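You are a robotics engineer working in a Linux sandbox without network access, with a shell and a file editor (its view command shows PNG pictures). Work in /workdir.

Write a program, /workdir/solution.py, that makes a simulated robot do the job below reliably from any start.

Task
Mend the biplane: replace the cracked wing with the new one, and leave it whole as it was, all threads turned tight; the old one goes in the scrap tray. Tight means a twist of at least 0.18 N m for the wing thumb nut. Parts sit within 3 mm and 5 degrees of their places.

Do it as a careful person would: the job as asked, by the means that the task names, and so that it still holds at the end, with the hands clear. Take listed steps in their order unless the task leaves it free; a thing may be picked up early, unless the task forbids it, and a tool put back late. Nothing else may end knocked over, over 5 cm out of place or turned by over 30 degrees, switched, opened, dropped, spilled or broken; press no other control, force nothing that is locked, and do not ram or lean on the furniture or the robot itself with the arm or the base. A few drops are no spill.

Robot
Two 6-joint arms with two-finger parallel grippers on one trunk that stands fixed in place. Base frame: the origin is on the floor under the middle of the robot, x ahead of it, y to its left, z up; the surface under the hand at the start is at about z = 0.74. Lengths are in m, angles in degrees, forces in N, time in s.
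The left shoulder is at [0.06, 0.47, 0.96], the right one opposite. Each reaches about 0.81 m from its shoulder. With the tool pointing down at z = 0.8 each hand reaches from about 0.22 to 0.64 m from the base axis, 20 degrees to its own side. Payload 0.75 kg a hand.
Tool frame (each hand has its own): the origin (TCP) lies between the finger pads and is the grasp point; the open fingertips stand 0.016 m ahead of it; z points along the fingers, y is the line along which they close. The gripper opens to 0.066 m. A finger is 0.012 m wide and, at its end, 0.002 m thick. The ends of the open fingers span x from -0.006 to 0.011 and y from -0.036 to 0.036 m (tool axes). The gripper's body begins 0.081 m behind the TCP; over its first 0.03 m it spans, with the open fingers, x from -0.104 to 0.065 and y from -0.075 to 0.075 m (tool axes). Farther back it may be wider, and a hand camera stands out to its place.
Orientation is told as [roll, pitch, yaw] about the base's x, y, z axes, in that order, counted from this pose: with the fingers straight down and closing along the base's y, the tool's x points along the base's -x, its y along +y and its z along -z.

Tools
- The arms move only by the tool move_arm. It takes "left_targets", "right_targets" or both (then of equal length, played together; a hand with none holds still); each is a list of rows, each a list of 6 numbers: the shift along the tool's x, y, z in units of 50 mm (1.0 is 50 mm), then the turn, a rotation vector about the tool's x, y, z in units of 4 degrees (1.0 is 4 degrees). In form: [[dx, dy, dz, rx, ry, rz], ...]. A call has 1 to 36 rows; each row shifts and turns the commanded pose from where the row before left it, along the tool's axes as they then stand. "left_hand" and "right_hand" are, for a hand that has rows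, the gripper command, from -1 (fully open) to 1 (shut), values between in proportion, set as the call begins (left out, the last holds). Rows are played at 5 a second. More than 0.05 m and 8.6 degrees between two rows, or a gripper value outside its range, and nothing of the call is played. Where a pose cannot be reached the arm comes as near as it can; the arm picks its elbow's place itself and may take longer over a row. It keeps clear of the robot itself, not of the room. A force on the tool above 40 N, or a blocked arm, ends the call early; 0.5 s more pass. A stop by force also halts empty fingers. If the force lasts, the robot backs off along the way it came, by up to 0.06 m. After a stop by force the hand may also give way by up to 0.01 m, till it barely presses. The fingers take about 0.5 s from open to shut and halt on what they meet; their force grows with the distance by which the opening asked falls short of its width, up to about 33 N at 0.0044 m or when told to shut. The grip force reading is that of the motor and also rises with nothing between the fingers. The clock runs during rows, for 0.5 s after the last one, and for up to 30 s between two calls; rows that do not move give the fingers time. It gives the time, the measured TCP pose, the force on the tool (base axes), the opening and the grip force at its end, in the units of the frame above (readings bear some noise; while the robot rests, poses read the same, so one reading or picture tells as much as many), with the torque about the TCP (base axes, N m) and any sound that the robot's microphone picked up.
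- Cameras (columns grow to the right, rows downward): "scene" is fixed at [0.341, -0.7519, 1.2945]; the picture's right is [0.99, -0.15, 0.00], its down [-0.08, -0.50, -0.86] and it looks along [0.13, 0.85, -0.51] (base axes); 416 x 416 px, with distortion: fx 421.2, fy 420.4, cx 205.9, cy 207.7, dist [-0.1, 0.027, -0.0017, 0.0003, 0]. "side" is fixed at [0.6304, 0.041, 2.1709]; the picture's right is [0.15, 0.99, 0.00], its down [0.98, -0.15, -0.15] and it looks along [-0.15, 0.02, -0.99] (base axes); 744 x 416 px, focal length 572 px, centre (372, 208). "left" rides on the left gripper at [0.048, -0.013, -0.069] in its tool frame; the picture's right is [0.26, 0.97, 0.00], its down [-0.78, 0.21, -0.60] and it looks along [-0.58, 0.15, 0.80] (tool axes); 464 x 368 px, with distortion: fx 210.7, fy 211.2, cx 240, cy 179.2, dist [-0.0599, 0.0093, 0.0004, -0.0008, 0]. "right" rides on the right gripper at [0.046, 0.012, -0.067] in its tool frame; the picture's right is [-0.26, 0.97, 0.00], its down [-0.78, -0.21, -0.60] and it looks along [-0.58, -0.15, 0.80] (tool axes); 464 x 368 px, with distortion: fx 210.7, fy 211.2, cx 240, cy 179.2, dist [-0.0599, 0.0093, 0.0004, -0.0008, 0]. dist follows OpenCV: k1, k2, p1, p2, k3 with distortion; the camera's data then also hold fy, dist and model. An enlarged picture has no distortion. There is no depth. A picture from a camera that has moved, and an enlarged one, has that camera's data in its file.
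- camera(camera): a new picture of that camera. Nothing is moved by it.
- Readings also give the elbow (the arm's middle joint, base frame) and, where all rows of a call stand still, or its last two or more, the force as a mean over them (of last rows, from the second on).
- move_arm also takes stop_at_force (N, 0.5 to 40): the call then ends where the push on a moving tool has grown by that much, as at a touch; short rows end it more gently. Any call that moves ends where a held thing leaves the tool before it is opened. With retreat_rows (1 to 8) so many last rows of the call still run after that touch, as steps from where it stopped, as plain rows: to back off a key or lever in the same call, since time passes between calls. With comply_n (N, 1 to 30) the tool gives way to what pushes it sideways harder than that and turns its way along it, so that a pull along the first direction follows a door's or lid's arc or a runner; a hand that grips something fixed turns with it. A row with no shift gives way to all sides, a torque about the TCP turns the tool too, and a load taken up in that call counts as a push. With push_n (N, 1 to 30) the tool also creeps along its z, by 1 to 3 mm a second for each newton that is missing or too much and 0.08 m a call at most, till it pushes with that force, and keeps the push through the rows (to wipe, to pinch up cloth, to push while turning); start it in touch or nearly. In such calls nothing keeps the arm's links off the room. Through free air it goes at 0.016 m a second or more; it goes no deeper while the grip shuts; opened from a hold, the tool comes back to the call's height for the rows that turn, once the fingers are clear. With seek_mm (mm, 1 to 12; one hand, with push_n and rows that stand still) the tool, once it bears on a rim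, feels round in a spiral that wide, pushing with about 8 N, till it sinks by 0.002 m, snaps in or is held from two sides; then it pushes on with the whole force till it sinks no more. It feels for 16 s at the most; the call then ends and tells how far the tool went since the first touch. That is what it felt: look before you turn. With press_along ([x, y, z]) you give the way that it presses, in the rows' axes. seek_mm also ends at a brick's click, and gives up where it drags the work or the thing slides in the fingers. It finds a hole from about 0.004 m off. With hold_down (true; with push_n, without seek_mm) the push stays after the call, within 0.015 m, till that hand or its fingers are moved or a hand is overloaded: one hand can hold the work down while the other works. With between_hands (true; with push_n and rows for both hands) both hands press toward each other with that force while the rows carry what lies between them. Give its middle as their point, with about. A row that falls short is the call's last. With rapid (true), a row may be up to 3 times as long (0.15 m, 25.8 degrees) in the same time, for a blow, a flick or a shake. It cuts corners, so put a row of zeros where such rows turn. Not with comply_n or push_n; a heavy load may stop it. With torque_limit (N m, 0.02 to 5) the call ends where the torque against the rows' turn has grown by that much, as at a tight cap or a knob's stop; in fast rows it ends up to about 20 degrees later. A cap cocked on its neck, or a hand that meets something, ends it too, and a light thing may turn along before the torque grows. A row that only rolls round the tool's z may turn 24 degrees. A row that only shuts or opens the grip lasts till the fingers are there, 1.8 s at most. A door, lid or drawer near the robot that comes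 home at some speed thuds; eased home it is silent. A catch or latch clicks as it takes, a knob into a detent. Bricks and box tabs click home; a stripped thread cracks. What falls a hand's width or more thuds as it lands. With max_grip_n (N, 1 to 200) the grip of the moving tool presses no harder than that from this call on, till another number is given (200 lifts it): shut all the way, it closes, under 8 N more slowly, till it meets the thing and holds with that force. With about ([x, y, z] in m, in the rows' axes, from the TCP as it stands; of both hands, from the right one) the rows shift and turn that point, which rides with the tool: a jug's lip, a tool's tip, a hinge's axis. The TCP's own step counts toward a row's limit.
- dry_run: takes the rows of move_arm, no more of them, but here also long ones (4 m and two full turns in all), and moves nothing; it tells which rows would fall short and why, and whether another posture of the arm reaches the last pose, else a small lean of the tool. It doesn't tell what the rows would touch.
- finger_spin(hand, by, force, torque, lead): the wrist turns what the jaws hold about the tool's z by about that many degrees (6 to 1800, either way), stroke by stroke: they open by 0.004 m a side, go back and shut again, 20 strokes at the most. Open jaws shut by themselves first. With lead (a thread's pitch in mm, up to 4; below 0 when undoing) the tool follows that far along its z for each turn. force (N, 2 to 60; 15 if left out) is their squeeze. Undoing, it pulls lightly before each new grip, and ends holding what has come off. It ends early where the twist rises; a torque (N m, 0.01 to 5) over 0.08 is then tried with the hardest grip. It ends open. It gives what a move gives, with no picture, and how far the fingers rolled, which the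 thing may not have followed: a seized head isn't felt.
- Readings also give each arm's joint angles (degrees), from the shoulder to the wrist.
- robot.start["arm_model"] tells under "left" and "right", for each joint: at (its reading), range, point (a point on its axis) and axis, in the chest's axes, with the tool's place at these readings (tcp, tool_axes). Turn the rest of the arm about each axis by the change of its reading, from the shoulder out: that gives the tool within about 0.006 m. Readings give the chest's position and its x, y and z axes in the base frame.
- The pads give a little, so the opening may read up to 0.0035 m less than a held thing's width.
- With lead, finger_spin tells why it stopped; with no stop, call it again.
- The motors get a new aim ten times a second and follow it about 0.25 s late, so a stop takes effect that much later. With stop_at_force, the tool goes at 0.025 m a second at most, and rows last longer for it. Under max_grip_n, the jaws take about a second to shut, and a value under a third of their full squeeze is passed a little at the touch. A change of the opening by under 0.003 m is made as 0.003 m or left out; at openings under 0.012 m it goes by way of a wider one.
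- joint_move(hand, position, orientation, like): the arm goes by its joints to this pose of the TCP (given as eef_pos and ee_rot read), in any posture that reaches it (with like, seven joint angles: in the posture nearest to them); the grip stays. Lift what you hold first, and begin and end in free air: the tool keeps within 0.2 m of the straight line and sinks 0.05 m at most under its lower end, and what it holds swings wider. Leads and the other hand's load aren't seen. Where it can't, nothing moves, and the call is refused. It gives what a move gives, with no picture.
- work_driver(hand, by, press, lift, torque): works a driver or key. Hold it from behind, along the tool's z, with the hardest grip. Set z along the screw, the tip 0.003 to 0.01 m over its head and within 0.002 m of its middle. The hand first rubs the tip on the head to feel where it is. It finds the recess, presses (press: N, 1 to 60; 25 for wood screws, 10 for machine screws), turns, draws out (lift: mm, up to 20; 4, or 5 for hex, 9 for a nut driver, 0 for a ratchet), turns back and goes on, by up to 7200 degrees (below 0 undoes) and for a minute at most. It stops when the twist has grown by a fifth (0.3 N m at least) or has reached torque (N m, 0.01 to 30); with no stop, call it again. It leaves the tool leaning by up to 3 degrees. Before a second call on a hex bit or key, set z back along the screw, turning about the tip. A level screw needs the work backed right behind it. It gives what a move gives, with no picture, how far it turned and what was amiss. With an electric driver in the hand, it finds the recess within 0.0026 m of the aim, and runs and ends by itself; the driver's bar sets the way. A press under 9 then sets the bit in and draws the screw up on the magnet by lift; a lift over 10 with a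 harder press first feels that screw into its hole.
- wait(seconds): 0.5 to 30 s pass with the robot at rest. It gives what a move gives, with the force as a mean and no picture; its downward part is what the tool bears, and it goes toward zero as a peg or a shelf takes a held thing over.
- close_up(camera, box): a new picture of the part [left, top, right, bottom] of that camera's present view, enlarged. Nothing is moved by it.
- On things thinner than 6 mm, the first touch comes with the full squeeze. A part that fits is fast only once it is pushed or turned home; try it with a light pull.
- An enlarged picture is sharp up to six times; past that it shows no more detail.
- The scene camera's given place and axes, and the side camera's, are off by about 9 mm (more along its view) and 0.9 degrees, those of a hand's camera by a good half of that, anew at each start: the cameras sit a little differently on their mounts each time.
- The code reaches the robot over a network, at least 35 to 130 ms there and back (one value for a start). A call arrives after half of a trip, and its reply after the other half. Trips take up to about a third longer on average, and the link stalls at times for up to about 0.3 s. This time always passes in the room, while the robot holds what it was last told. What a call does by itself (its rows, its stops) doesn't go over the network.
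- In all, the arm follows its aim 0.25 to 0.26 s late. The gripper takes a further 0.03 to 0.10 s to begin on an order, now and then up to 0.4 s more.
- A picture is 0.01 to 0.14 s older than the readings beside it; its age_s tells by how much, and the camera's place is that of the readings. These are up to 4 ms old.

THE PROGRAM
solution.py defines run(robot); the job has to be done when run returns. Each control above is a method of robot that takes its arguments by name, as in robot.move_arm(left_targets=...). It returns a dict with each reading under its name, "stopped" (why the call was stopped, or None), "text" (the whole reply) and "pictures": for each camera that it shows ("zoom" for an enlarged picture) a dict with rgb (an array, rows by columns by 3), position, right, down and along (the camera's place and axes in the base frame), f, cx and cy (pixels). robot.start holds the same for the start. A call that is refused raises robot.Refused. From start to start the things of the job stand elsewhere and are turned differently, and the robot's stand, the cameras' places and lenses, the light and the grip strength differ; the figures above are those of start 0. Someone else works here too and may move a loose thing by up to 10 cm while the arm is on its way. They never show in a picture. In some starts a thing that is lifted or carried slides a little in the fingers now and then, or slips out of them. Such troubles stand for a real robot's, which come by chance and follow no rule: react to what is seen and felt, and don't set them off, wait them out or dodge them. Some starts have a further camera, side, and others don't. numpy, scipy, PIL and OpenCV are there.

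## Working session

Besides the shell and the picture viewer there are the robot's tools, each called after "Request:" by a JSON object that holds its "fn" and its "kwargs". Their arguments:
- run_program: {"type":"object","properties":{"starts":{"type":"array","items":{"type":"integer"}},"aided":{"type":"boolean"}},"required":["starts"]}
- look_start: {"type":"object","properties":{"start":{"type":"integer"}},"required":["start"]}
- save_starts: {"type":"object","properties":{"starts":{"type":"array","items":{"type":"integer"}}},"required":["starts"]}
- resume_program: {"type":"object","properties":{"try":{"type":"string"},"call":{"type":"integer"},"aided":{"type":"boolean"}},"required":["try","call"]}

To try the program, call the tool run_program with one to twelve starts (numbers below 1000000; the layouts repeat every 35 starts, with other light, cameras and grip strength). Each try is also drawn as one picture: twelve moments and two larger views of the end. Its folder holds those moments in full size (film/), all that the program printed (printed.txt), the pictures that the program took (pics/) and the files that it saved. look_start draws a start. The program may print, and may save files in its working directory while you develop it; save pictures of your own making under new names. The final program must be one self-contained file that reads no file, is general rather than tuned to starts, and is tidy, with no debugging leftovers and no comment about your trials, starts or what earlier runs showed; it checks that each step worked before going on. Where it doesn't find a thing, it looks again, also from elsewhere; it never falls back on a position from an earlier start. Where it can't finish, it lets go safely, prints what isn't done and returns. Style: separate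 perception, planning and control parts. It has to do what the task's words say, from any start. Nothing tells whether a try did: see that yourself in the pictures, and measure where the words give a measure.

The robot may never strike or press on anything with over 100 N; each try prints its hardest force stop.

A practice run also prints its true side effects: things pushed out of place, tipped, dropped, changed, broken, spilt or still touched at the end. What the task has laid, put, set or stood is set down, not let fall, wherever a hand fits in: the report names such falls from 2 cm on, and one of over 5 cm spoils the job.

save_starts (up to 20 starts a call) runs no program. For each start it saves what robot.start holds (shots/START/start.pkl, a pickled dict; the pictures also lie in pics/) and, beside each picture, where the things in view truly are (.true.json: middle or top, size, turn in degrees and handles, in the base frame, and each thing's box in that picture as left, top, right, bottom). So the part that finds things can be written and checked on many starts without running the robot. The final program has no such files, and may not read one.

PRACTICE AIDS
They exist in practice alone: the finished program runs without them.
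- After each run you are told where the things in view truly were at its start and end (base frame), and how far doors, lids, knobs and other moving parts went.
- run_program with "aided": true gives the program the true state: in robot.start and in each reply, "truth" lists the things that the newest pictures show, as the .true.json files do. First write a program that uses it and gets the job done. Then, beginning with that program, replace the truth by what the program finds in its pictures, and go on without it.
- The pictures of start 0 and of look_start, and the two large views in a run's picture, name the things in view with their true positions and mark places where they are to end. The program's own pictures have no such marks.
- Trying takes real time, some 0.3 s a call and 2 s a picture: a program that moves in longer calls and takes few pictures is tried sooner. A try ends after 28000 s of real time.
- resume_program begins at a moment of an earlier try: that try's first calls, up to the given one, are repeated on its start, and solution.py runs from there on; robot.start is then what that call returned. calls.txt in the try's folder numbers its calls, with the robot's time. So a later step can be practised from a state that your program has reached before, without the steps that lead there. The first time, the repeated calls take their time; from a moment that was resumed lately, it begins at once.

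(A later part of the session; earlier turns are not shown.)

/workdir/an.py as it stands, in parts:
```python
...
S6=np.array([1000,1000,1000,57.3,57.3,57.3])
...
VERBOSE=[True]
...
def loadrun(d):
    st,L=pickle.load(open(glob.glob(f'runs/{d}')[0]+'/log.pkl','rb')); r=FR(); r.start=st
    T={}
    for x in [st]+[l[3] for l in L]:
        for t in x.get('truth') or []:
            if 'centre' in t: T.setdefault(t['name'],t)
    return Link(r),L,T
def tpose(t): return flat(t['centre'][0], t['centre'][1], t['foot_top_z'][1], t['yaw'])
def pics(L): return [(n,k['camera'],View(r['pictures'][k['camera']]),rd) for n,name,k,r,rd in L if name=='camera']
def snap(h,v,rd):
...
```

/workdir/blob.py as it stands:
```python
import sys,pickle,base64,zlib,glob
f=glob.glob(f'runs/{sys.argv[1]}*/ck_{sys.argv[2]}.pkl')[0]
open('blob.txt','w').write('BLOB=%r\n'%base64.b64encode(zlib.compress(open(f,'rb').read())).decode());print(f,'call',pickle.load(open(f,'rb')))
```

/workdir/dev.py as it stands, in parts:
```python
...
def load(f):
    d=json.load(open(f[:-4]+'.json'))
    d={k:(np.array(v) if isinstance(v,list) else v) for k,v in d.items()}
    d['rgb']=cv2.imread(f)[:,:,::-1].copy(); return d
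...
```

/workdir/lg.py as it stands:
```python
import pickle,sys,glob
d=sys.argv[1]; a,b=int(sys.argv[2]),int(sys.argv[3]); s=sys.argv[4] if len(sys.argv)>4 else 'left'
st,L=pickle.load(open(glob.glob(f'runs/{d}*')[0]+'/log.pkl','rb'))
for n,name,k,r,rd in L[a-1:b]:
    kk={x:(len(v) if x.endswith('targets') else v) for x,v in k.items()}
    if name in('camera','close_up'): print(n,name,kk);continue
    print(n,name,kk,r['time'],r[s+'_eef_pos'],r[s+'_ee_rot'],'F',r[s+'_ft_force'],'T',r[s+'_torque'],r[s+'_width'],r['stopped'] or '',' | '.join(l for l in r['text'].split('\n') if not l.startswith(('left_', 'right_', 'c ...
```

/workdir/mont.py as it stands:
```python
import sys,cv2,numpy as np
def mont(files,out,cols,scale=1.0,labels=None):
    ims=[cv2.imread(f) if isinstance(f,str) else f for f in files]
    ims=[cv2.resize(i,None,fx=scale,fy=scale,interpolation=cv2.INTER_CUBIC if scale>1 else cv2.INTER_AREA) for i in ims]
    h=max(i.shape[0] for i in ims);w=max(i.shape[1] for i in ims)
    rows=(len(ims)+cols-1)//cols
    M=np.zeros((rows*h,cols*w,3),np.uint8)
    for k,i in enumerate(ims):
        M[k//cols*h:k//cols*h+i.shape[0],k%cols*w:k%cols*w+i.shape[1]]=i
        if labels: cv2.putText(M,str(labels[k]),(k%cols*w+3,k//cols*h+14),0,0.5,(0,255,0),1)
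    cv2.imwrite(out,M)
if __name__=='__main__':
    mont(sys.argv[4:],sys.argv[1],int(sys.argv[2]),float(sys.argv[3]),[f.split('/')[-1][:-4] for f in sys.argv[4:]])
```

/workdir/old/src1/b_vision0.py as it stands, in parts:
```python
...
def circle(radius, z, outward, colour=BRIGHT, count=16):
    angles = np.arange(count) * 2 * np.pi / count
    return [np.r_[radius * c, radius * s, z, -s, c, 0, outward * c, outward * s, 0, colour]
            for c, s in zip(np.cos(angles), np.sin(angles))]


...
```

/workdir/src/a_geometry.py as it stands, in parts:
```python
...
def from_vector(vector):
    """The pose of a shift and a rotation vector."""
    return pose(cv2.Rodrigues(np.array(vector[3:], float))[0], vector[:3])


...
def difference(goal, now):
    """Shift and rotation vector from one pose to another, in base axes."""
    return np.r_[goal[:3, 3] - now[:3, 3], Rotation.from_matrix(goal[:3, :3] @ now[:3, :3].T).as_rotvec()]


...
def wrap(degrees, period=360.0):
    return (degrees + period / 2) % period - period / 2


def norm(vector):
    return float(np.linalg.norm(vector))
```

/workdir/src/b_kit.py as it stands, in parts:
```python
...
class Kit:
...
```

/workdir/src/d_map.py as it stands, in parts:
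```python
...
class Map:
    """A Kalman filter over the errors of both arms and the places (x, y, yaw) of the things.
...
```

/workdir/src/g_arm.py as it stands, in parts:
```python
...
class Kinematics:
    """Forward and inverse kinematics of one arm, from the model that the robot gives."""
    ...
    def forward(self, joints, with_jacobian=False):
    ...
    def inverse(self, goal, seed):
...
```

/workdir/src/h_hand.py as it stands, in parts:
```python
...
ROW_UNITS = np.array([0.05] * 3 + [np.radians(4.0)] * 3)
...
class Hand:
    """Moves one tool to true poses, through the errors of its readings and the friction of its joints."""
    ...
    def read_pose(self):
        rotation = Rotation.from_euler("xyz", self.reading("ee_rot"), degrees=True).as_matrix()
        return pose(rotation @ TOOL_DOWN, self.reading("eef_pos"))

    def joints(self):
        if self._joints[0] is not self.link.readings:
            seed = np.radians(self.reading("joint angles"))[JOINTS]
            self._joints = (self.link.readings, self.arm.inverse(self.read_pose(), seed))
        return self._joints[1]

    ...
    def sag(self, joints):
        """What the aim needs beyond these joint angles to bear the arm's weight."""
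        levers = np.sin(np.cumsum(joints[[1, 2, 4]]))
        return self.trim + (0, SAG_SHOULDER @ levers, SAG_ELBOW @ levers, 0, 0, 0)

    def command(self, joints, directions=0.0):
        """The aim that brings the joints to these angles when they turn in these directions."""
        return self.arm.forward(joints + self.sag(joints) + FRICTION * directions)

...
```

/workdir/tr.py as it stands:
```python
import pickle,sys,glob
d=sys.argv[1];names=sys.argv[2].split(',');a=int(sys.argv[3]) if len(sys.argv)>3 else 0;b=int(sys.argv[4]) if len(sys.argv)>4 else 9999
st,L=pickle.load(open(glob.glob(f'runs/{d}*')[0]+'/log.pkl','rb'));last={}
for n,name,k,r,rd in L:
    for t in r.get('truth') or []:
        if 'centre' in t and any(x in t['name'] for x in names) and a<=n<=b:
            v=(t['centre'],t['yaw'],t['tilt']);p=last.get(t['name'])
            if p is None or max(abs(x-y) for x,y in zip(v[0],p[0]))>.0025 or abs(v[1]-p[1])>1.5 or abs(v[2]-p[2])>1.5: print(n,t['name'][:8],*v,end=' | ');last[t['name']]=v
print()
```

```bash
cd /workdir && cat > t33.py <<'E'
from an import *
import sys
VERBOSE[0]=False
def data(d,side='left',stop=True):
    link,L,T=loadrun(d[5:]);W=Map(Kit().things);h=Hand(link,W,side);K=h.arm
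    aim=h.aim;R=[];q0=h.joints()
    for n,name,k,r,rd in L:
        if name!='move_arm' or side+'_targets' not in k: continue
        rows=np.array(k[side+'_targets'])*ROW_UNITS
        for row in rows: aim=aim@from_vector(row)
        link.readings=rd;q=h.joints()
        cut=bool(r['stopped']) or 'out of reach' in r['text']
        if cut:
            if stop: break
            aim=h.read_pose()
        qa=K.inverse(aim,q);res=wrap(qa-q,2*np.pi)
        tool,J=K.forward(q,True);tau=J.T@np.r_[rd[side+'_ft_force'],rd[side+'_torque']]
        R.append(dict(n=n,q=q,res=res,tau=tau,sag=h.sag(q),J=J,tool=tool,dq=q-q0,cut=cut,w=np.r_[rd[side+'_ft_force'],rd[side+'_torque']]));q0=q
    return R
if __name__=='__main__':
  ims=[]
  for d in sorted(glob.glob('runs/'+sys.argv[1]+'*')):
    R=data(d);x=np.degrees([r['res']-r['sag'] for r in R]);y=np.array([r['tau'] for r in R]);row=[]
    print(d[5:],end=' ')
    for j in range(6):
        A=np.c_[x[:,j],np.ones(len(x))];c=np.linalg.lstsq(A,y[:,j],rcond=None)[0];e=y[:,j]-A@c
        print('| K %.2f off %.2f sd %.2f'%(c[0],-c[1]/c[0],e.std()/abs(c[0])),end=' ')
        im=np.full((170,220,3),255,np.uint8);s=[2,5,3,.4,.6,.3][j]
        cv2.line(im,(110,0),(110,170),(200,200,200));cv2.line(im,(0,85),(220,85),(200,200,200))
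        for i,(a,b) in enumerate(zip(x[:,j],y[:,j])): cv2.circle(im,(int(110+a*70),int(85-b/s*85)),1,(int(255-255*i/len(x)),0,int(255*i/len(x))),-1)
        row.append(im)
    print();ims.append(np.hstack(row))
  cv2.imwrite('tmp/a.png',np.vstack(ims))
E
python3 t33.py 026
```

```text
026_start47 | K -0.23 off 0.32 sd 1.11 | K -3.31 off -0.00 sd 0.30 | K -1.82 off -0.63 sd 0.94 | K -0.08 off 0.02 sd 1.40 | K -0.75 off -0.23 sd 1.01 | K -0.05 off 0.14 sd 0.59 
026_start48 | K -0.34 off -0.19 sd 0.75 | K -2.97 off 0.07 sd 0.30 | K -2.27 off -0.09 sd 0.53 | K -0.01 off 0.58 sd 12.62 | K -0.87 off 0.15 sd 0.71 | K -0.05 off 0.08 sd 0.79 
026_start49 | K -0.17 off 0.40 sd 1.43 | K -0.48 off -0.25 sd 1.88 | K -0.05 off -11.19 sd 32.51 | K 0.03 off -0.43 sd 3.33 | K -0.25 off -2.06 sd 3.54 | K -0.02 off -0.01 sd 1.33 
026_start50 | K -0.15 off 0.49 sd 1.72 | K -1.42 off 0.13 sd 0.86 | K -0.99 off -1.51 sd 1.80 | K -0.06 off -0.33 sd 1.94 | K -0.09 off -3.89 sd 11.13 | K -0.04 off -0.05 sd 0.86 
026_start52 | K -0.42 off 0.08 sd 0.69 | K -1.21 off 0.10 sd 1.32 | K -1.43 off 0.10 sd 1.51 | K -0.11 off 0.16 sd 1.19 | K -0.73 off 0.36 sd 2.08 | K -0.04 off -0.00 sd 0.73 
026_start53 | K -0.06 off -0.13 sd 4.49 | K -2.95 off -0.31 sd 0.44 | K -1.52 off -0.03 sd 1.34 | K 0.02 off -0.74 sd 6.91 | K -1.11 off -0.44 sd 0.98 | K -0.04 off -0.03 sd 0.81 
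```

View /workdir/tmp/a.png

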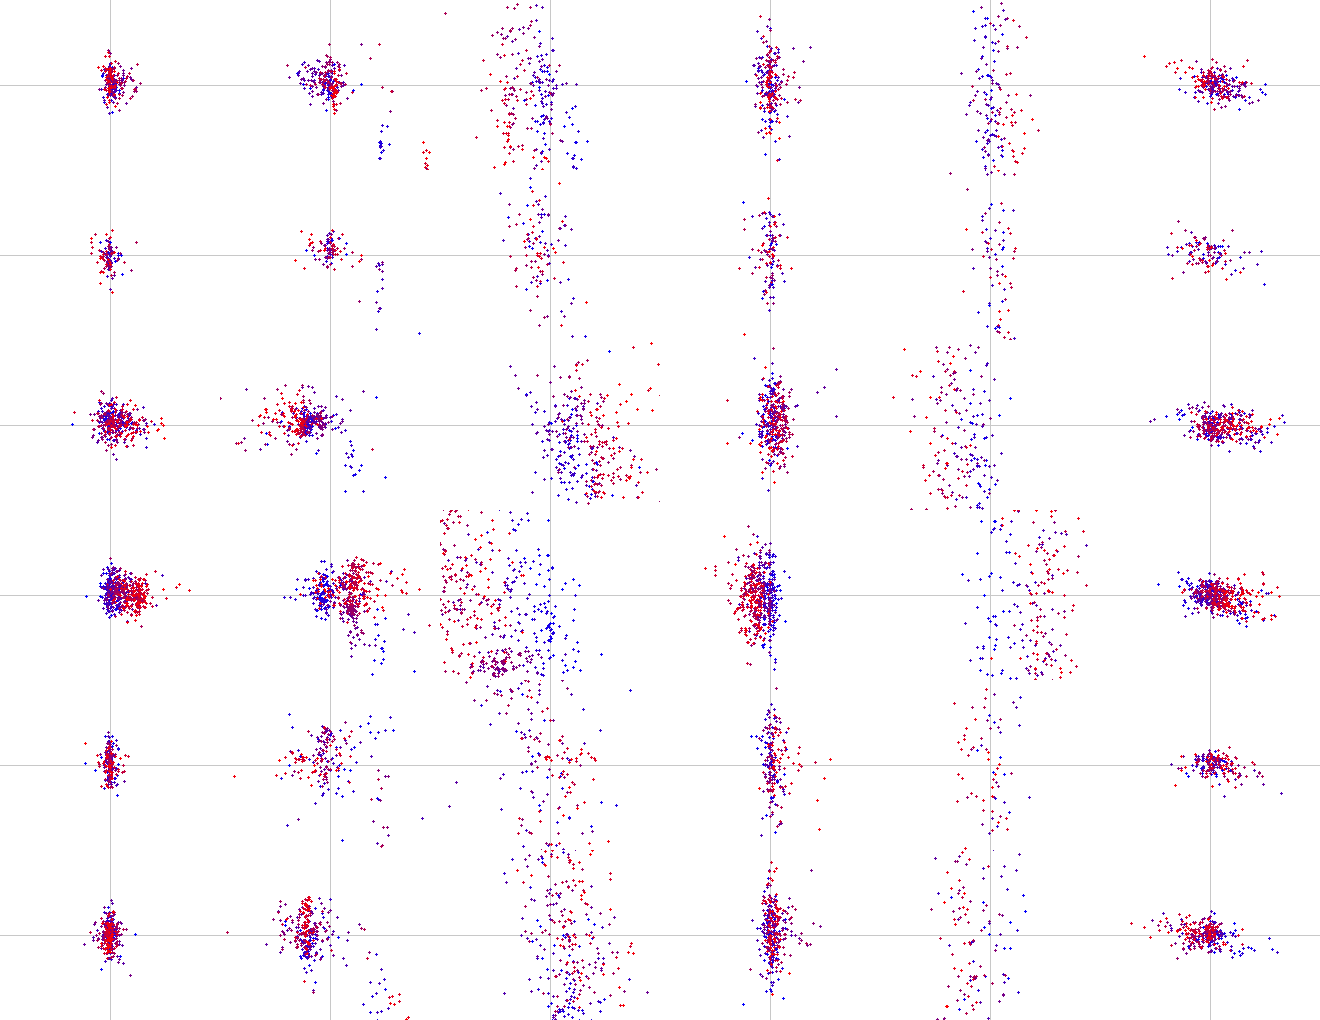

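```bash
cd /workdir && cat > t34.py <<'E'
from t33 import *
ims=[]
for d in sorted(glob.glob('runs/'+sys.argv[1]+'*')):
    link,L,T=loadrun(d[5:]);K=Kinematics(link.start,'left')
    R=data(d);im=np.full((200,1400,3),255,np.uint8);X=lambda n:int(n*1390/max(len(L),300));Y=lambda v:int(100-v*10)
    for v in(-10,-5,0,5,10): cv2.line(im,(0,Y(v)),(1400,Y(v)),(0,0,0) if v==0 else (220,220,220))
    for n in range(0,len(L),50): cv2.putText(im,str(n),(X(n),195),0,.35,(0,0,0))
    for r in R:
        e=r['J']@(r['res']-r['sag'])
        for j,c in((0,(0,0,255)),(1,(0,160,0)),(2,(255,0,0))): cv2.circle(im,(X(r['n']),Y(e[j]*1000)),1,c,-1)
        for j,c in((3,(255,0,255)),(4,(0,200,200))): cv2.circle(im,(X(r['n']),Y(e[j]*57.3*5)),1,c,-1)
    cv2.putText(im,d[5:],(5,14),0,.5,(0,0,0));ims.append(im)
cv2.imwrite('tmp/a.png',np.vstack(ims))
E
python3 t34.py 026; python3 - <<'E'
import pickle
st,L=pickle.load(open('/workdir/runs/026_start50/log.pkl','rb'))
print(L[260][2]);print(L[260][3]['text'])
E
sed -n 255,265p runs/026_start50/calls.txt | cut -c1-300
```

```text
{'left_targets': [[-0.011565788114449305, -0.09643512498840323, -0.1460070785994172, -0.044559655583425714, 0.07257262715322813, -0.04550648000788172], [0.02414049095380122, 0.13299318943028993, 0.20925768516198984, 0.0, 0.0, 0.0]]}
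time: 409.9
left_eef_pos: [0.4545, 0.1735, 0.8923]
left_ee_rot: [-0.2, -1.7, 10.2]
left_ft_force: [6.9, -6.7, 0.9]
left_torque: [0.2, 0.17, -0.02]
left_width: 0.0437
left_finger_force: 32.5
left_joint angles: [37.4, 30.7, 0.0, 77.9, -1.2, 70.1, 47.9]
left_elbow: [0.2221, 0.3459, 1.187]
right_eef_pos: [0.2931, -0.4647, 1.0682]
right_ee_rot: [1.5, -0.4, -3.1]
right_ft_force: [-0.6, 0.4, 0.0]
right_torque: [-0.01, 0.01, -0.01]
right_width: 0.066
right_finger_force: 0.1
right_joint angles: [0.0, -24.1, 0.0, 112.3, 1.5, 91.4, 3.1]
right_elbow: [-0.0079, -0.47, 1.2581]
left joints allow a turn about the tool's z of: [220.0, -120.0]
chest position: [0.0, 0.0001, 0.96]
chest axes: [[1.0, 0.0, 0.0], [0.0, 1.0, 0.0], [0.0, 0.0, 1.0]]
255 403.9 s camera
256 405.2 s move_arm
257 405.3 s camera
258 406.6 s move_arm
259 407.7 s move_arm
260 408.9 s move_arm
261 409.9 s move_arm
262 411.0 s move_arm
263 412.0 s move_arm
264 413.0 s move_arm
265 413.9 s move_arm
```

View /workdir/tmp/a.png

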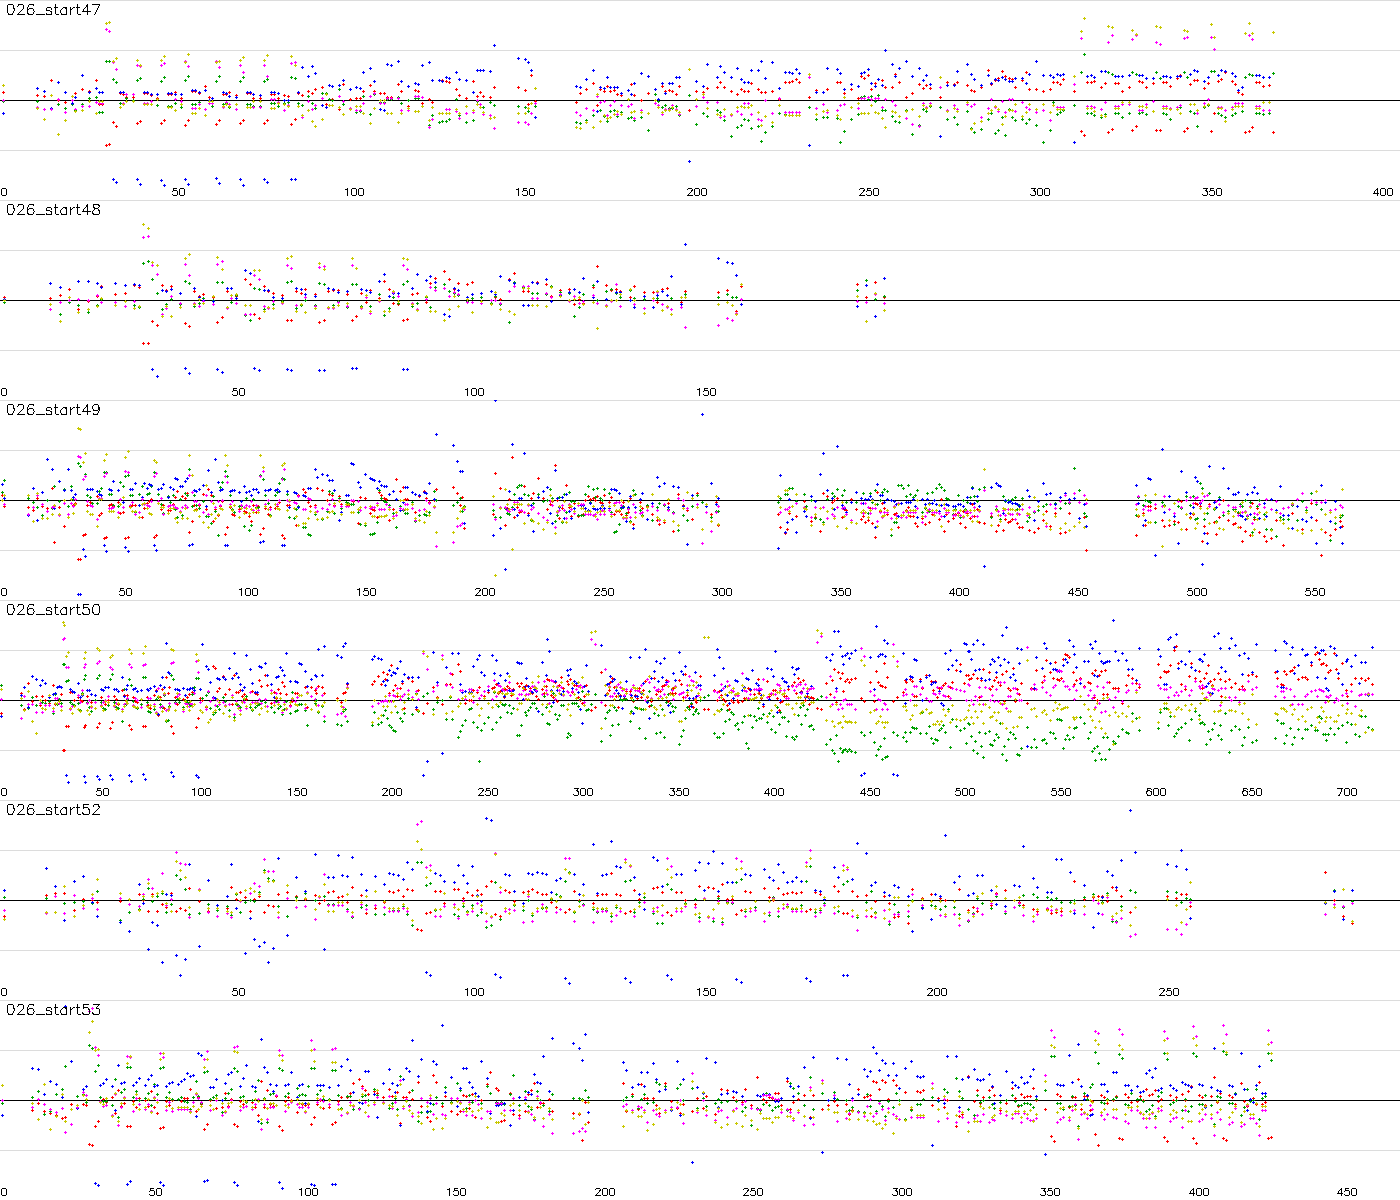

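```bash
cd /workdir && cat > t35.py <<'E'
from an import *
VERBOSE[0]=False
def test(d,f):
    link,L,T=loadrun(d[5:]);W=Map(Kit().things);h=Hand(link,W,'left');K=h.arm
    aim=h.aim;R=[]
    for n,name,k,r,rd in L:
        if name!='move_arm' or 'left_targets' not in k: continue
        if r['stopped'] or 'out of reach' in r['text']: break
        for row in k['left_targets']: aim=f(aim,np.array(row))
        link.readings=rd;q=h.joints()
        if len(k['left_targets'])>3 and abs(np.array(k['left_targets'])[:,5]).max()<2.2 and np.abs(np.array(k['left_targets'])[:,:3]).max()>.05: R.append(difference(aim,h.command(q))*S6)
    R=np.array(R);m=len(R)//4
    return np.array([np.median(R[i*m:(i+1)*m],0) for i in range(4)])
F={'plain':lambda a,r:a@from_vector(r*ROW_UNITS),'r2':lambda a,r:a@from_vector(r.round(2)*ROW_UNITS),'r3':lambda a,r:a@from_vector(r.round(3)*ROW_UNITS),
 'dead':lambda a,r:a@from_vector(r*ROW_UNITS*np.repeat([1,norm(r[3:])>.01],3))}
np.set_printoptions(precision=1)
for d in sorted(glob.glob('runs/026*')):
    for name,f in F.items():
        M=test(d,f);print(d[5:],name,M[:,:3].round(1).tolist(),M[-1,3:].round(2).tolist())
E
python3 t35.py
```

```text
026_start47 plain [[0.7, -0.4, 1.3], [0.4, -0.4, 2.1], [0.8, -1.9, 2.3], [1.1, -2.0, 2.5]] [-0.17, -0.23, 0.09]
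026_start47 r2 [[3.2, 0.7, -0.6], [4.0, 2.6, -8.9], [-1.0, 0.2, -14.9], [-3.4, 1.9, -18.6]] [-0.49, -0.58, -0.29]
026_start47 r3 [[0.7, -0.6, 1.1], [0.5, -0.9, 1.4], [0.9, -2.5, 1.5], [1.4, -2.6, 1.5]] [-0.14, -0.23, 0.08]
026_start47 dead [[0.8, -0.4, 1.3], [0.8, -0.3, 2.1], [0.8, -1.8, 2.4], [1.4, -1.9, 2.9]] [-0.05, -0.2, 0.05]
026_start48 plain [[0.5, -0.4, 1.6], [1.6, 0.2, 1.4], [1.0, 0.7, 0.6], [0.7, 0.2, -0.0]] [-0.12, 0.01, -0.12]
026_start48 r2 [[0.0, -2.6, 1.7], [2.0, -3.5, -1.2], [1.8, -3.7, -4.5], [1.3, -2.7, -4.2]] [-0.5, 0.33, 0.52]
026_start48 r3 [[0.5, -0.4, 1.6], [2.1, 0.4, 1.0], [1.5, 1.0, -0.0], [1.2, 0.4, -0.5]] [-0.12, -0.03, -0.13]
026_start48 dead [[0.5, -0.4, 1.6], [2.1, 0.2, 1.3], [1.4, 0.8, 0.6], [0.5, 1.4, 0.1]] [-0.18, 0.04, -0.52]
026_start49 plain [[-0.5, -0.9, 1.0], [-0.4, -0.9, 0.5], [-1.7, -0.3, 0.1], [-2.6, -1.0, -0.6]] [-0.1, -0.38, 0.16]
026_start49 r2 [[-4.1, 1.4, -1.3], [-1.9, 9.6, -0.4], [1.7, 13.2, -4.3], [6.1, 18.5, -7.9]] [-0.42, -1.32, -0.1]
026_start49 r3 [[-0.7, -1.3, 0.6], [-0.2, -1.1, -0.4], [-1.5, -0.3, -1.0], [-2.6, -1.0, -1.3]] [-0.08, -0.28, 0.19]
026_start49 dead [[-0.7, -0.8, 1.0], [-0.3, -1.0, 0.6], [-1.8, -0.4, 0.2], [-2.7, -1.2, -0.6]] [-0.09, -0.39, 0.34]
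026_start50 plain [[0.6, -0.5, 2.1], [0.7, -1.9, 2.4], [2.0, -3.2, 3.9], [2.1, -2.9, 4.5]] [0.09, -0.24, -0.04]
026_start50 r2 [[4.3, 1.6, 8.1], [4.1, 3.1, 10.0], [5.9, -2.0, 5.8], [6.4, -11.0, 0.0]] [-0.02, -0.1, -1.99]
026_start50 r3 [[0.6, -0.7, 2.1], [0.8, -2.0, 2.4], [2.0, -3.0, 3.7], [2.1, -3.1, 4.2]] [0.12, -0.21, 0.07]
026_start50 dead [[0.5, -0.3, 2.1], [0.4, -0.6, 2.2], [2.4, -2.5, 3.7], [3.8, -2.4, 3.8]] [-0.13, 0.11, -0.97]
026_start52 plain [[-0.1, -0.3, 0.4], [0.2, -0.6, 2.3], [-0.1, -0.8, 0.9], [-0.3, 0.2, 2.4]] [-0.29, -0.18, 0.24]
026_start52 r2 [[-1.0, 2.1, 0.7], [-1.0, 6.6, 3.6], [-0.6, 12.0, -6.8], [-5.6, 15.5, -4.2]] [-1.18, -0.29, 1.03]
026_start52 r3 [[-0.1, -0.4, 0.4], [-0.2, -0.7, 2.8], [-1.1, -1.2, 1.4], [-0.8, 0.2, 2.7]] [-0.24, -0.18, 0.41]
026_start52 dead [[-0.1, -0.3, 0.4], [0.1, -0.4, 2.3], [-1.1, -0.7, -0.2], [-1.5, 0.4, 1.5]] [-0.54, -0.27, -0.02]
026_start53 plain [[-0.2, 0.3, 2.1], [-0.6, 0.2, 1.1], [0.0, -0.4, 1.0], [-0.0, -0.1, 2.4]] [-0.34, -0.26, 0.0]
026_start53 r2 [[-0.5, -2.0, 4.9], [6.5, -1.8, 6.7], [14.1, -1.8, 7.9], [14.4, -7.7, 4.3]] [-0.11, 0.11, -0.52]
026_start53 r3 [[-0.4, 0.4, 2.3], [-1.1, 0.6, 1.6], [-0.9, -0.0, 1.4], [-1.1, 0.4, 3.4]] [-0.33, -0.23, -0.04]
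026_start53 dead [[-0.2, 0.3, 2.2], [-1.3, 0.2, 1.3], [-2.5, -0.6, 3.0], [0.1, -0.5, 3.4]] [0.21, 0.09, 0.67]
```

```bash
cd /workdir && cat > t36.py <<'E'
from t33 import *
for d in sorted(glob.glob('runs/02[3-6]*')):
    try: R=data(d,stop=False)
    except Exception as e: continue
    for i,r in enumerate(R):
        if r['cut']:
            print(d[5:],r['n'],'sag',(r['J']@r['sag']*S6).round(1),'F',r['w'][:3],'next dq',np.degrees(R[i+1]['dq']).round(1) if i+1<len(R) else '')
            seg=[]
            for s in R[i+1:]:
                if s['cut']: break
                if norm(s['J']@s['dq'])>.008 and abs(s['dq'][5])<.3: seg.append(s['J']@(s['res']-s['sag'])*S6)
            if seg: print('      later',len(seg),np.median(seg,0).round(1))
E
python3 t36.py;  python3 lg.py 026_start53 427 443 | cut -c1-200; grep -E "^4(29|3.|4[0-3]) " runs/026_start53/out.txt | cut -c1-150
```

```text
023_start47 319 sag [ 4.8 -1.   6.8 -0.2 -1.1 -0. ] F [1.  0.1 0.5] next dq [-0.  -0.   0.  -0.3  0.   0.3]
      later 2 [-0.2 -0.6 -5.3 -0.   1.   0.1]
023_start51 457 sag [ 3.  -2.7 11.1 -1.  -1.1 -0. ] F [-6.6  6.  -0.2] next dq [-0.  -0.1  0.2  0.  -0.3  0.2]
      later 7 [ -2.8   1.6 -10.5   0.9   1.   -1.1]
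023_start54 467 sag [ 2.6 -3.2 11.6 -1.2 -0.9 -0. ] F [ 2.6 -3.5  1.8] next dq [ 0.  -0.   0.  -0.  -0.   0.2]
      later 17 [ -4.7   6.4 -19.5   2.5   1.7  -2.6]
026_start47 372 sag [ 3.1 -2.7 10.2 -0.9 -1.1 -0. ] F [-4.8  3.7 -0.2] next dq [-0.   0.  -0.  -0.   0.   0.5]
      later 20 [ -2.7   2.3 -12.1   1.1   1.2  -2.7]
026_start53 429 sag [ 2.6 -3.3 12.2 -1.2 -0.9 -0. ] F [-3.3  3.4  0.4] next dq [ 0.1 -0.1  0.1 -0.1 -0.5  1.1]
      later 11 [-0.7  1.3 -1.7  0.3  0.2 -1. ]
026_start53 458 sag [ 2.6 -3.3 12.2 -1.2 -1.  -0. ] F [-2.4  3.3 -0.2] next dq [ 0.   0.  -0.  -0.  -0.   0.5]
      later 7 [ -4.5   5.8 -18.3   1.8   1.4  -1.4]
427 move_arm {'left_targets': 3} 613.7 [0.3826, 0.0538, 0.863] [0.6, 2.7, 111.0] F [-0.1, 0.6, 10.0] T [0.1, 0.31, -0.03] 0.0267  
428 move_arm {'left_targets': 36, 'torque_limit': 0.12} 623.9 [0.3825, 0.0545, 0.8622] [-0.7, -2.4, -68.3] F [2.1, -2.8, 12.7] T [0.34, 0.03, 0.02] 0.0267  
429 move_arm {'left_targets': 29, 'torque_limit': 0.12} 631.6 [0.383, 0.0537, 0.8617] [2.1, 1.4, 155.2] F [-3.3, 3.4, 0.4] T [-0.2, -0.22, -0.12] 0.0267 stopped in row 28 (left hand): the torque grew 
430 move_arm {'left_targets': 3} 632.7 [0.3835, 0.0527, 0.862] [2.2, 1.8, 156.2] F [8.2, -10.6, -1.2] T [0.32, 0.1, -0.02] 0.0267  
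431 move_arm {'left_targets': 1, 'left_hand': -0.36363636363636354} 633.7 [0.3841, 0.0523, 0.8643] [2.3, 2.1, 156.2] F [5.8, -7.3, -3.4] T [0.03, 0.15, 0.01] 0.0447  
432 move_arm {'left_targets': 7} 635.9 [0.3846, 0.0518, 0.8661] [-1.2, -3.4, -51.5] F [3.6, -5.0, -4.1] T [-0.18, -0.07, 0.0] 0.0447  
433 camera {'camera': 'left'}
434 move_arm {'left_targets': 3} 637.6 [0.3837, 0.0511, 0.8667] [-1.6, -3.3, -50.9] F [4.6, -6.7, -3.4] T [-0.2, -0.14, -0.02] 0.0447  
435 move_arm {'left_targets': 3} 638.8 [0.3841, 0.0524, 0.8669] [-1.3, -3.2, -51.1] F [4.0, -4.5, -2.3] T [0.04, 0.13, 0.03] 0.0447  
436 move_arm {'left_targets': 3} 640.0 [0.3839, 0.0516, 0.867] [-1.5, -3.3, -51.0] F [1.5, -0.9, -4.0] T [-0.24, -0.08, 0.02] 0.0447  
437 move_arm {'left_targets': 2} 640.9 [0.3856, 0.05, 0.8685] [-1.5, -4.0, -50.8] F [-1.7, 0.3, -4.4] T [-0.11, -0.2, -0.01] 0.0447  
438 move_arm {'left_targets': 2} 641.9 [0.3873, 0.0476, 0.872] [-1.5, -4.8, -50.6] F [-1.0, 1.1, -3.8] T [-0.1, -0.12, 0.01] 0.0447  
439 move_arm {'left_targets': 2} 642.9 [0.3882, 0.0461, 0.8732] [-1.5, -5.6, -50.1] F [0.2, 0.3, -4.2] T [-0.18, -0.17, -0.03] 0.0447  
440 move_arm {'left_targets': 2} 643.8 [0.3891, 0.0451, 0.8753] [-1.6, -6.3, -49.7] F [0.1, -0.1, -4.9] T [-0.09, -0.12, -0.04] 0.0447  
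441 move_arm {'left_targets': 2} 644.8 [0.3899, 0.0443, 0.8777] [-1.6, -6.9, -49.3] F [0.2, -0.3, -5.9] T [-0.13, -0.14, -0.08] 0.0447  
442 move_arm {'left_targets': 1, 'left_hand': 1.0} 646.4 [0.39, 0.0438, 0.8789] [-1.5, -7.0, -49.3] F [4.5, -5.4, -2.6] T [0.12, 0.13, -0.01] 0.0  
443 move_arm {'left_targets': 1, 'left_hand': -1.0} 647.6 [0.3899, 0.0425, 0.8818] [-1.7, -7.1, -49.2] F [-2.6, 2.2, -4.1] T [-0.2, -0.11, -0.03] 0.0655  
429 CUT stopped in row 28 (left hand): the torque grew by the amount asked; the commanded pose is now the measured one
429 stroke 316 0.859 -0.128 [-3.3, 3.4, 0.4] 0.8634
433 update upper wing 148 0.96 [-0.2  -0.26 -0.08  0.21  0.2  -0.12] 0.6
433 update biplane 36 0.64 [ 1.53 -3.83  3.08 -0.03 -0.37  0.08] 3.7
433 no sight thumb nut 24 0.31
434 move left [372.86  59.15 864.2 ] [-0.85  2.34 -4.13  0.91  0.49 -0.29] [4.6, -6.7, -3.4]
435 move left [372.86  59.15 864.2 ] [-1.29  1.05 -4.37  0.64  0.66 -0.1 ] [4.0, -4.5, -2.3]
436 move left [372.86  59.15 864.2 ] [-1.06  1.84 -4.44  0.85  0.57 -0.19] [1.5, -0.9, -4.0]
441 servo FAILED 8 3 [-11.54   0.22 -14.53] [ 3.72  2.82 -1.81]
443 SETBACK the fingers did not close on the thumb nut [0. 0. 0.]
```

```bash
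cd /workdir && cat mont.py; cat > pv.py <<'E'
# python3 pv.py RUN n1,n2,... : montage of the pictures at or before these calls
from an import *
st,L=pickle.load(open(glob.glob(f'runs/{sys.argv[1]}*')[0]+'/log.pkl','rb'));P={n:r['pictures'][k['camera']]['rgb'] for n,name,k,r,rd in L if name=='camera'}
ims=[]
for n in map(int,sys.argv[2].split(',')):
    m=max(k for k in P if k<=n);im=np.ascontiguousarray(np.array(P[m],np.uint8)[...,::-1]);cv2.putText(im,str(m),(4,16),0,.55,(255,255,255),2);ims.append(im)
c=min(3,len(ims))
while len(ims)%c: ims.append(ims[0]*0)
cv2.imwrite('tmp/a.png',np.vstack([np.hstack(ims[i:i+c]) for i in range(0,len(ims),c)]))
E
python3 pv.py 026_start48 4,6,162,164,166,168; grep -E "tray" runs/026_start48/out.txt | head -20 | cut -c1-150
```

```text
import sys,cv2,numpy as np
def mont(files,out,cols,scale=1.0,labels=None):
    ims=[cv2.imread(f) if isinstance(f,str) else f for f in files]
    ims=[cv2.resize(i,None,fx=scale,fy=scale,interpolation=cv2.INTER_CUBIC if scale>1 else cv2.INTER_AREA) for i in ims]
    h=max(i.shape[0] for i in ims);w=max(i.shape[1] for i in ims)
    rows=(len(ims)+cols-1)//cols
    M=np.zeros((rows*h,cols*w,3),np.uint8)
    for k,i in enumerate(ims):
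        M[k//cols*h:k//cols*h+i.shape[0],k%cols*w:k%cols*w+i.shape[1]]=i
        if labels: cv2.putText(M,str(labels[k]),(k%cols*w+3,k//cols*h+14),0,0.5,(0,255,0),1)
    cv2.imwrite(out,M)
if __name__=='__main__':
    mont(sys.argv[4:],sys.argv[1],int(sys.argv[2]),float(sys.argv[3]),[f.split('/')[-1][:-4] for f in sys.argv[4:]])
23 guess scrap tray [ 524. -148.  762.] 122 0.92
23 update scrap tray 122 0.92 [ 0.05 -0.19  5.86 -7.41  0.31 -0.26] 17.4
23 update scrap tray 121 0.89 [ 0.47 -0.99 -2.13 -1.02  0.68 -0.35] 2.0
23 update scrap tray 119 0.92 [-8.01  1.76 -6.76 -0.28  0.1  -2.19] 54.8
23 update scrap tray 119 0.92 [-7.49  1.94 -6.71 -0.29  0.07 -2.09] 13.9
23 no sight scrap tray 38 0.0
23 no sight scrap tray 4 0.0
23 update scrap tray 102 0.9 [  4.43 -24.72   3.69  -4.02  -0.61  -2.14] 182.7
23 update scrap tray 102 0.9 [  4.3  -24.73   3.68  -4.02  -0.61  -2.14] 174.1
135 ===== 5 put the cracked wing in the scrap tray t 247.5
162 SETBACK the scrap tray is not where it was last seen [ 450.6  -157.88  762.  ]
196 SETBACK the scrap tray is nowhere to be seen [0. 0. 0.]
```

View /workdir/tmp/a.png

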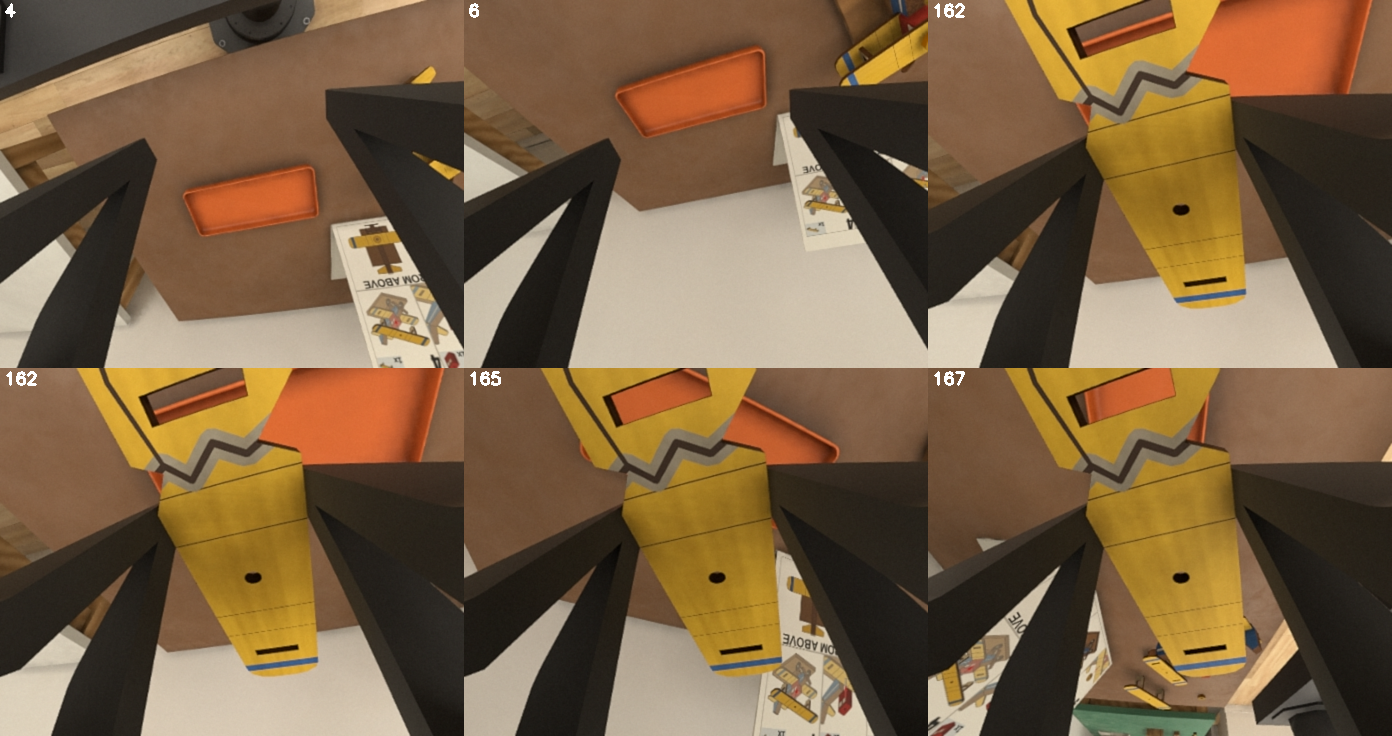

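```bash
cd /workdir && awk '$1>=20 && $1<=78' runs/026_start52/out.txt | grep -v "guess" | cut -c1-150; python3 tr.py 026_start52 fuselage
```

```text
20 move left [ 480.9   267.04 1070.  ] [ 0.34 -0.48 -2.09  0.11  0.28 -0.04] [4.9, -1.5, 3.2]
21 move left [ 300.  470. 1070.] [-0.04  0.79 -2.64 -0.2   0.52  0.01] [0.3, 0.0, 1.2]
22 move right [ 375.89  -51.91 1046.  ] [-0.31  1.39 -2.9  -0.16  0.12 -0.07] [-9.5, -12.5, -6.3]
23 facing [(42, np.float64(0.23)), (109, np.float64(0.8))]
23 update upper wing 238 0.89 [-0.12 -0.13 -0.45 -1.66 -3.11 -0.09] 3.3
23 update scrap tray 65 0.85 [ 0.24 -0.45 12.4  -2.82  0.11  0.02] 10.4
23 update upper wing 138 0.95 [ 8.6   1.64  0.4  -1.54 -2.15 -1.  ] 30.1
23 update upper wing 138 0.95 [ 8.61  1.55  0.42 -1.55 -2.15 -1.01] 9.4
23 update biplane 85 0.92 [ 0.3  -3.91 -0.48  0.15 -3.08 -1.5 ] 35.8
23 update biplane 85 0.92 [ 0.31 -3.88 -0.46  0.15 -3.07 -1.5 ] 5.8
23 no sight thumb nut 11 0.14
23 update scrap tray 64 0.85 [ 1.44  2.31  3.13  0.24 -1.94  0.9 ] 6.7
23 update new wing 212 0.96 [-16.33   9.53   6.98   1.7    2.03  -5.05] 14.4
23 update upper wing 179 0.92 [ 8.08  6.64 -1.54 -0.13 -2.19  1.09] 79.2
23 update upper wing 179 0.92 [ 8.04  6.4  -1.39 -0.16 -2.13  1.1 ] 59.2
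23 update biplane 99 0.73 [-0.27 -2.47 -3.18  1.8  -3.67 -1.4 ] 22.2
23 no sight thumb nut 14 0.14
23 update scrap tray 118 0.89 [-6.33 -3.91 -0.19 -3.14 -1.56  2.33] 121.5
23 update scrap tray 118 0.89 [-6.33 -3.72 -0.19 -3.14 -1.55  2.32] 98.8
23 no sight scrap tray 87 0.3
23 update scrap tray 49 0.85 [-19.6    6.01  11.22  -2.86  -0.39   1.02] 23.5
23 update new wing 197 0.97 [-3.5  -1.09  3.39  2.09  0.18  0.36] 6.3
23 update upper wing 155 0.95 [ 2.64 -3.88 -0.51  0.61  0.1  -0.99] 11.8
23 no sight thumb nut 10 0.0
23 update new wing 296 0.98 [ 2.35  0.48 -1.14  0.98 -0.21  0.21] 6.7
23 update upper wing 160 0.95 [ 1.35 -1.74  2.94  0.15 -0.29 -0.13] 4.5
23 update biplane 97 0.87 [ 0.3  -0.14  3.1  -1.26  0.11  0.23] 4.6
23 no sight thumb nut 26 0.34
23 no sight scrap tray 55 0.5
23 update new wing 295 0.97 [-1.61  1.27  6.18  0.11  0.24  0.07] 4.5
23 ===== 1 bring the plane within reach t 65.2
24 move right [ 381.93  -54.37 1070.  ] [-0.57 -0.36  1.    0.08 -0.04  0.33] [6.3, 8.6, 4.8]
25 move right [ 300. -470. 1070.] [-0.44  1.92 -1.39  0.1   0.24  0.07] [-0.6, 0.2, 1.3]
26 move left [407.49  13.14 930.  ] [-0.03 -2.18 -3.04  0.04  0.13  0.1 ] [-7.8, 12.9, -3.1]
27 update upper wing 209 0.97 [-0.23 -1.46 -0.6  -0.14 -0.22 -0.18] 1.1
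27 update biplane 68 0.68 [ 0.24 -0.87  1.    0.2  -0.22  0.07] 1.5
27 no sight thumb nut 22 0.17
28 move left [413.18   5.66 889.2 ] [ 0.16 -1.31 -3.33 -0.15 -0.03  0.01] [-3.9, 5.2, -0.8]
29 update upper wing 180 0.95 [-0.21  0.12  0.08  0.07 -0.06 -0.01] 0.4
29 update biplane 69 0.73 [ 0.19 -0.24  0.14  0.2  -0.15  0.1 ] 1.0
29 no sight thumb nut 21 0.17
30 move left [413.16   5.64 864.2 ] [ 0.5  -0.79  1.93 -0.14 -0.23  0.13] [-2.9, 2.8, -1.1]
34 move left [413.16   5.64 864.2 ] [-1.25  0.49 -2.05  0.1   0.1  -0.07] [3.1, -3.4, 1.8]
36 move left [413.16   5.64 864.2 ] [-0.79 -1.11  0.94 -0.13 -0.09 -0.07] [-0.3, 0.7, -0.2]
36 servo FAILED 6 2 [ 0.4  -1.3   0.94] [-0.13 -0.09 -0.07]
38 move left [391.17  34.11 865.37] [-1.44  2.64 -5.03  0.92  0.78  0.26] [8.1, -13.3, 7.4]
39 move left [391.17  34.11 863.37] [-1.13  2.26 -7.05  0.69  0.58  0.16] [-0.6, 0.6, 4.0]
41 move left [392.47  32.86 898.92] [ 0.99 -1.21  3.91 -0.37 -0.18  0.01] [-5.4, 6.4, -2.6]
42 no sight upper wing 34 0.17
42 no sight biplane 32 0.06
42 no sight thumb nut 13 0.1
42 SETBACK the biplane is not where it was last seen [391.75  33.83 798.  ]
43 move left [391.75  33.83 998.  ] [-0.34 -1.09 -5.05  0.24  0.24 -0.09] [-10.2, 14.9, -5.9]
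44 facing [(30, np.float64(0.33)), (76, np.float64(0.52))]
44 update upper wing 228 0.9 [-0.    0.   -0.32 -0.13 -0.25 -0.  ] 0.6
44 FOUND biplane [412.81   5.42 798.  ] -142 0 truth [[0.428, -0.029, 0.799], -143.0, 0, [0.74, 0.857]]
45 move left [406.77  13.38 930.  ] [-1.38 -0.14  2.67 -0.27 -0.19 -0.06] [3.7, -6.2, 1.1]
46 update upper wing 205 0.97 [-0.    0.13  0.02  0.08 -0.07  0.08] 0.4
46 update biplane 68 0.68 [ 0.13 -0.32  0.09  0.26  0.14  0.18] 0.9
46 no sight thumb nut 24 0.17
47 move left [412.84   5.43 889.2 ] [-1.36 -0.4  -0.99 -0.16 -0.06  0.03] [-5.7, 8.5, -2.6]
48 update upper wing 183 0.95 [-0.14  0.13 -0.02 -0.11  0.01  0.06] 0.6
48 update biplane 69 0.73 [ 0.09 -0.2  -0.01  0.13 -0.06  0.07] 0.3
48 no sight thumb nut 24 0.21
49 move left [412.93   5.36 864.2 ] [-1.53  0.17 -0.69 -0.01 -0.05  0.17] [-8.6, 10.8, -3.3]
54 move left [412.93   5.36 864.2 ] [-1.74  0.74 -2.84  0.38  0.42 -0.14] [5.3, -7.0, 1.3]
55 servo FAILED 6 1 [-2.55 -1.   -7.9 ] [ 0.98  0.8  -0.14]
57 move left [393.5   31.24 874.71] [-2.    3.8  -5.12  1.05  0.78 -0.12] [-2.1, 3.4, 1.8]
58 move left [393.5   31.24 872.71] [-1.28  3.02 -7.14  0.82  0.58 -0.12] [-4.8, 8.4, 0.6]
60 move left [394.88  28.43 908.45] [-0.04  0.17  3.12 -0.07 -0.07  0.01] [1.0, -1.3, -0.9]
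61 no sight upper wing 65 0.29
61 no sight biplane 13 0.07
61 no sight thumb nut 13 0.15
61 SETBACK the biplane is not where it was last seen [391.43  33.58 798.  ]
62 move left [391.43  33.58 998.  ] [ 0.39 -1.1  -5.25  0.32  0.5   0.06] [-10.6, 15.7, -5.7]
63 facing [(30, np.float64(0.31)), (80, np.float64(0.58))]
63 update upper wing 227 0.89 [-0.   -0.   -0.05  0.07 -0.02  0.  ] 0.0
63 FOUND biplane [413.32   5.75 798.  ] -142 0 truth [[0.428, -0.029, 0.799], -143.0, 0, [0.74, 0.857]]
64 move left [407.27  13.71 930.  ] [-0.19  0.96  1.13  0.08  0.16  0.1 ] [9.3, -11.8, 2.8]
65 update upper wing 210 0.97 [ 0.28  0.39  0.76  0.13 -0.04  0.07] 4.0
65 update biplane 53 0.61 [ 0.04  0.08 -0.35  0.56 -0.19 -0.08] 1.4
65 no sight thumb nut 19 0.17
66 move left [413.38   5.59 889.2 ] [-0.51  1.29 -0.51  0.06  0.18 -0.18] [-3.3, 4.6, -0.9]
67 update upper wing 184 0.95 [ 0.3  -0.34 -0.61 -0.07  0.07  0.  ] 4.3
67 update biplane 54 0.67 [ 0.19 -0.82  0.18 -0.1  -0.04 -0.03] 2.2
67 no sight thumb nut 11 0.19
68 move left [413.03   5.71 864.2 ] [-0.31  1.    2.32 -0.06  0.04  0.2 ] [11.8, -16.9, 3.1]
71 move left [413.03   5.71 864.2 ] [ 0.01  0.6  -0.06  0.22  0.02 -0.1 ] [8.2, -11.0, 0.7]
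71 servo 3 1 [-0.47  0.37 -0.06] [ 0.22  0.02 -0.1 ]
73 move left [391.77  33.33 866.26] [-0.63  0.7   2.3   0.23  0.2  -0.03] [10.4, -15.1, 1.6]
74 move left [391.77  33.33 864.26] [-0.53  0.7   0.3   0.23  0.2  -0.03] [4.2, -7.6, 1.0]
76 move left [392.89  33.04 894.06] [ 0.48 -0.62  2.04  0.   -0.    0.01] [-2.3, 1.5, -3.5]
77 update upper wing 188 0.95 [ 0.29  0.57 -0.35 -0.08 -0.01 -0.03] 1.2
77 update biplane 67 0.69 [ 0.04 -0.69  0.56 -0.19 -0.07 -0.05] 0.8
77 no sight thumb nut 22 0.34
77 ===== 2 take off the thumb nut t 149.2
77 spot upper wing [324. 272. 788.] -75 0.035
77 spot cabin [532. 360. 776.] 45 0.033
78 move left [392.63  33.44 930.  ] [-0.26  0.28 -0.04  0.23  0.19  0.01] [4.6, -6.4, 0.7]
1 biplane  [0.428, -0.029, 0.799] -143.0 0 | 38 biplane  [0.416, -0.015, 0.817] -143.0 15 | 40 biplane  [0.428, -0.029, 0.799] -143.0 0 | 57 biplane  [0.417, -0.015, 0.816] -143.0 15 | 59 biplane  [0.428, -0.029, 0.799] -143.0 0 | 73 biplane  [0.407, -0.002, 0.799] -143.0 0 | 106 biplane  [0.408, 0.001, 0.799] -143.0 0 | 108 biplane  [0.408, 0.005, 0.799] -141.0 0 | 145 biplane  [0.411, 0.008, 0.799] -140.0 0 | 
```

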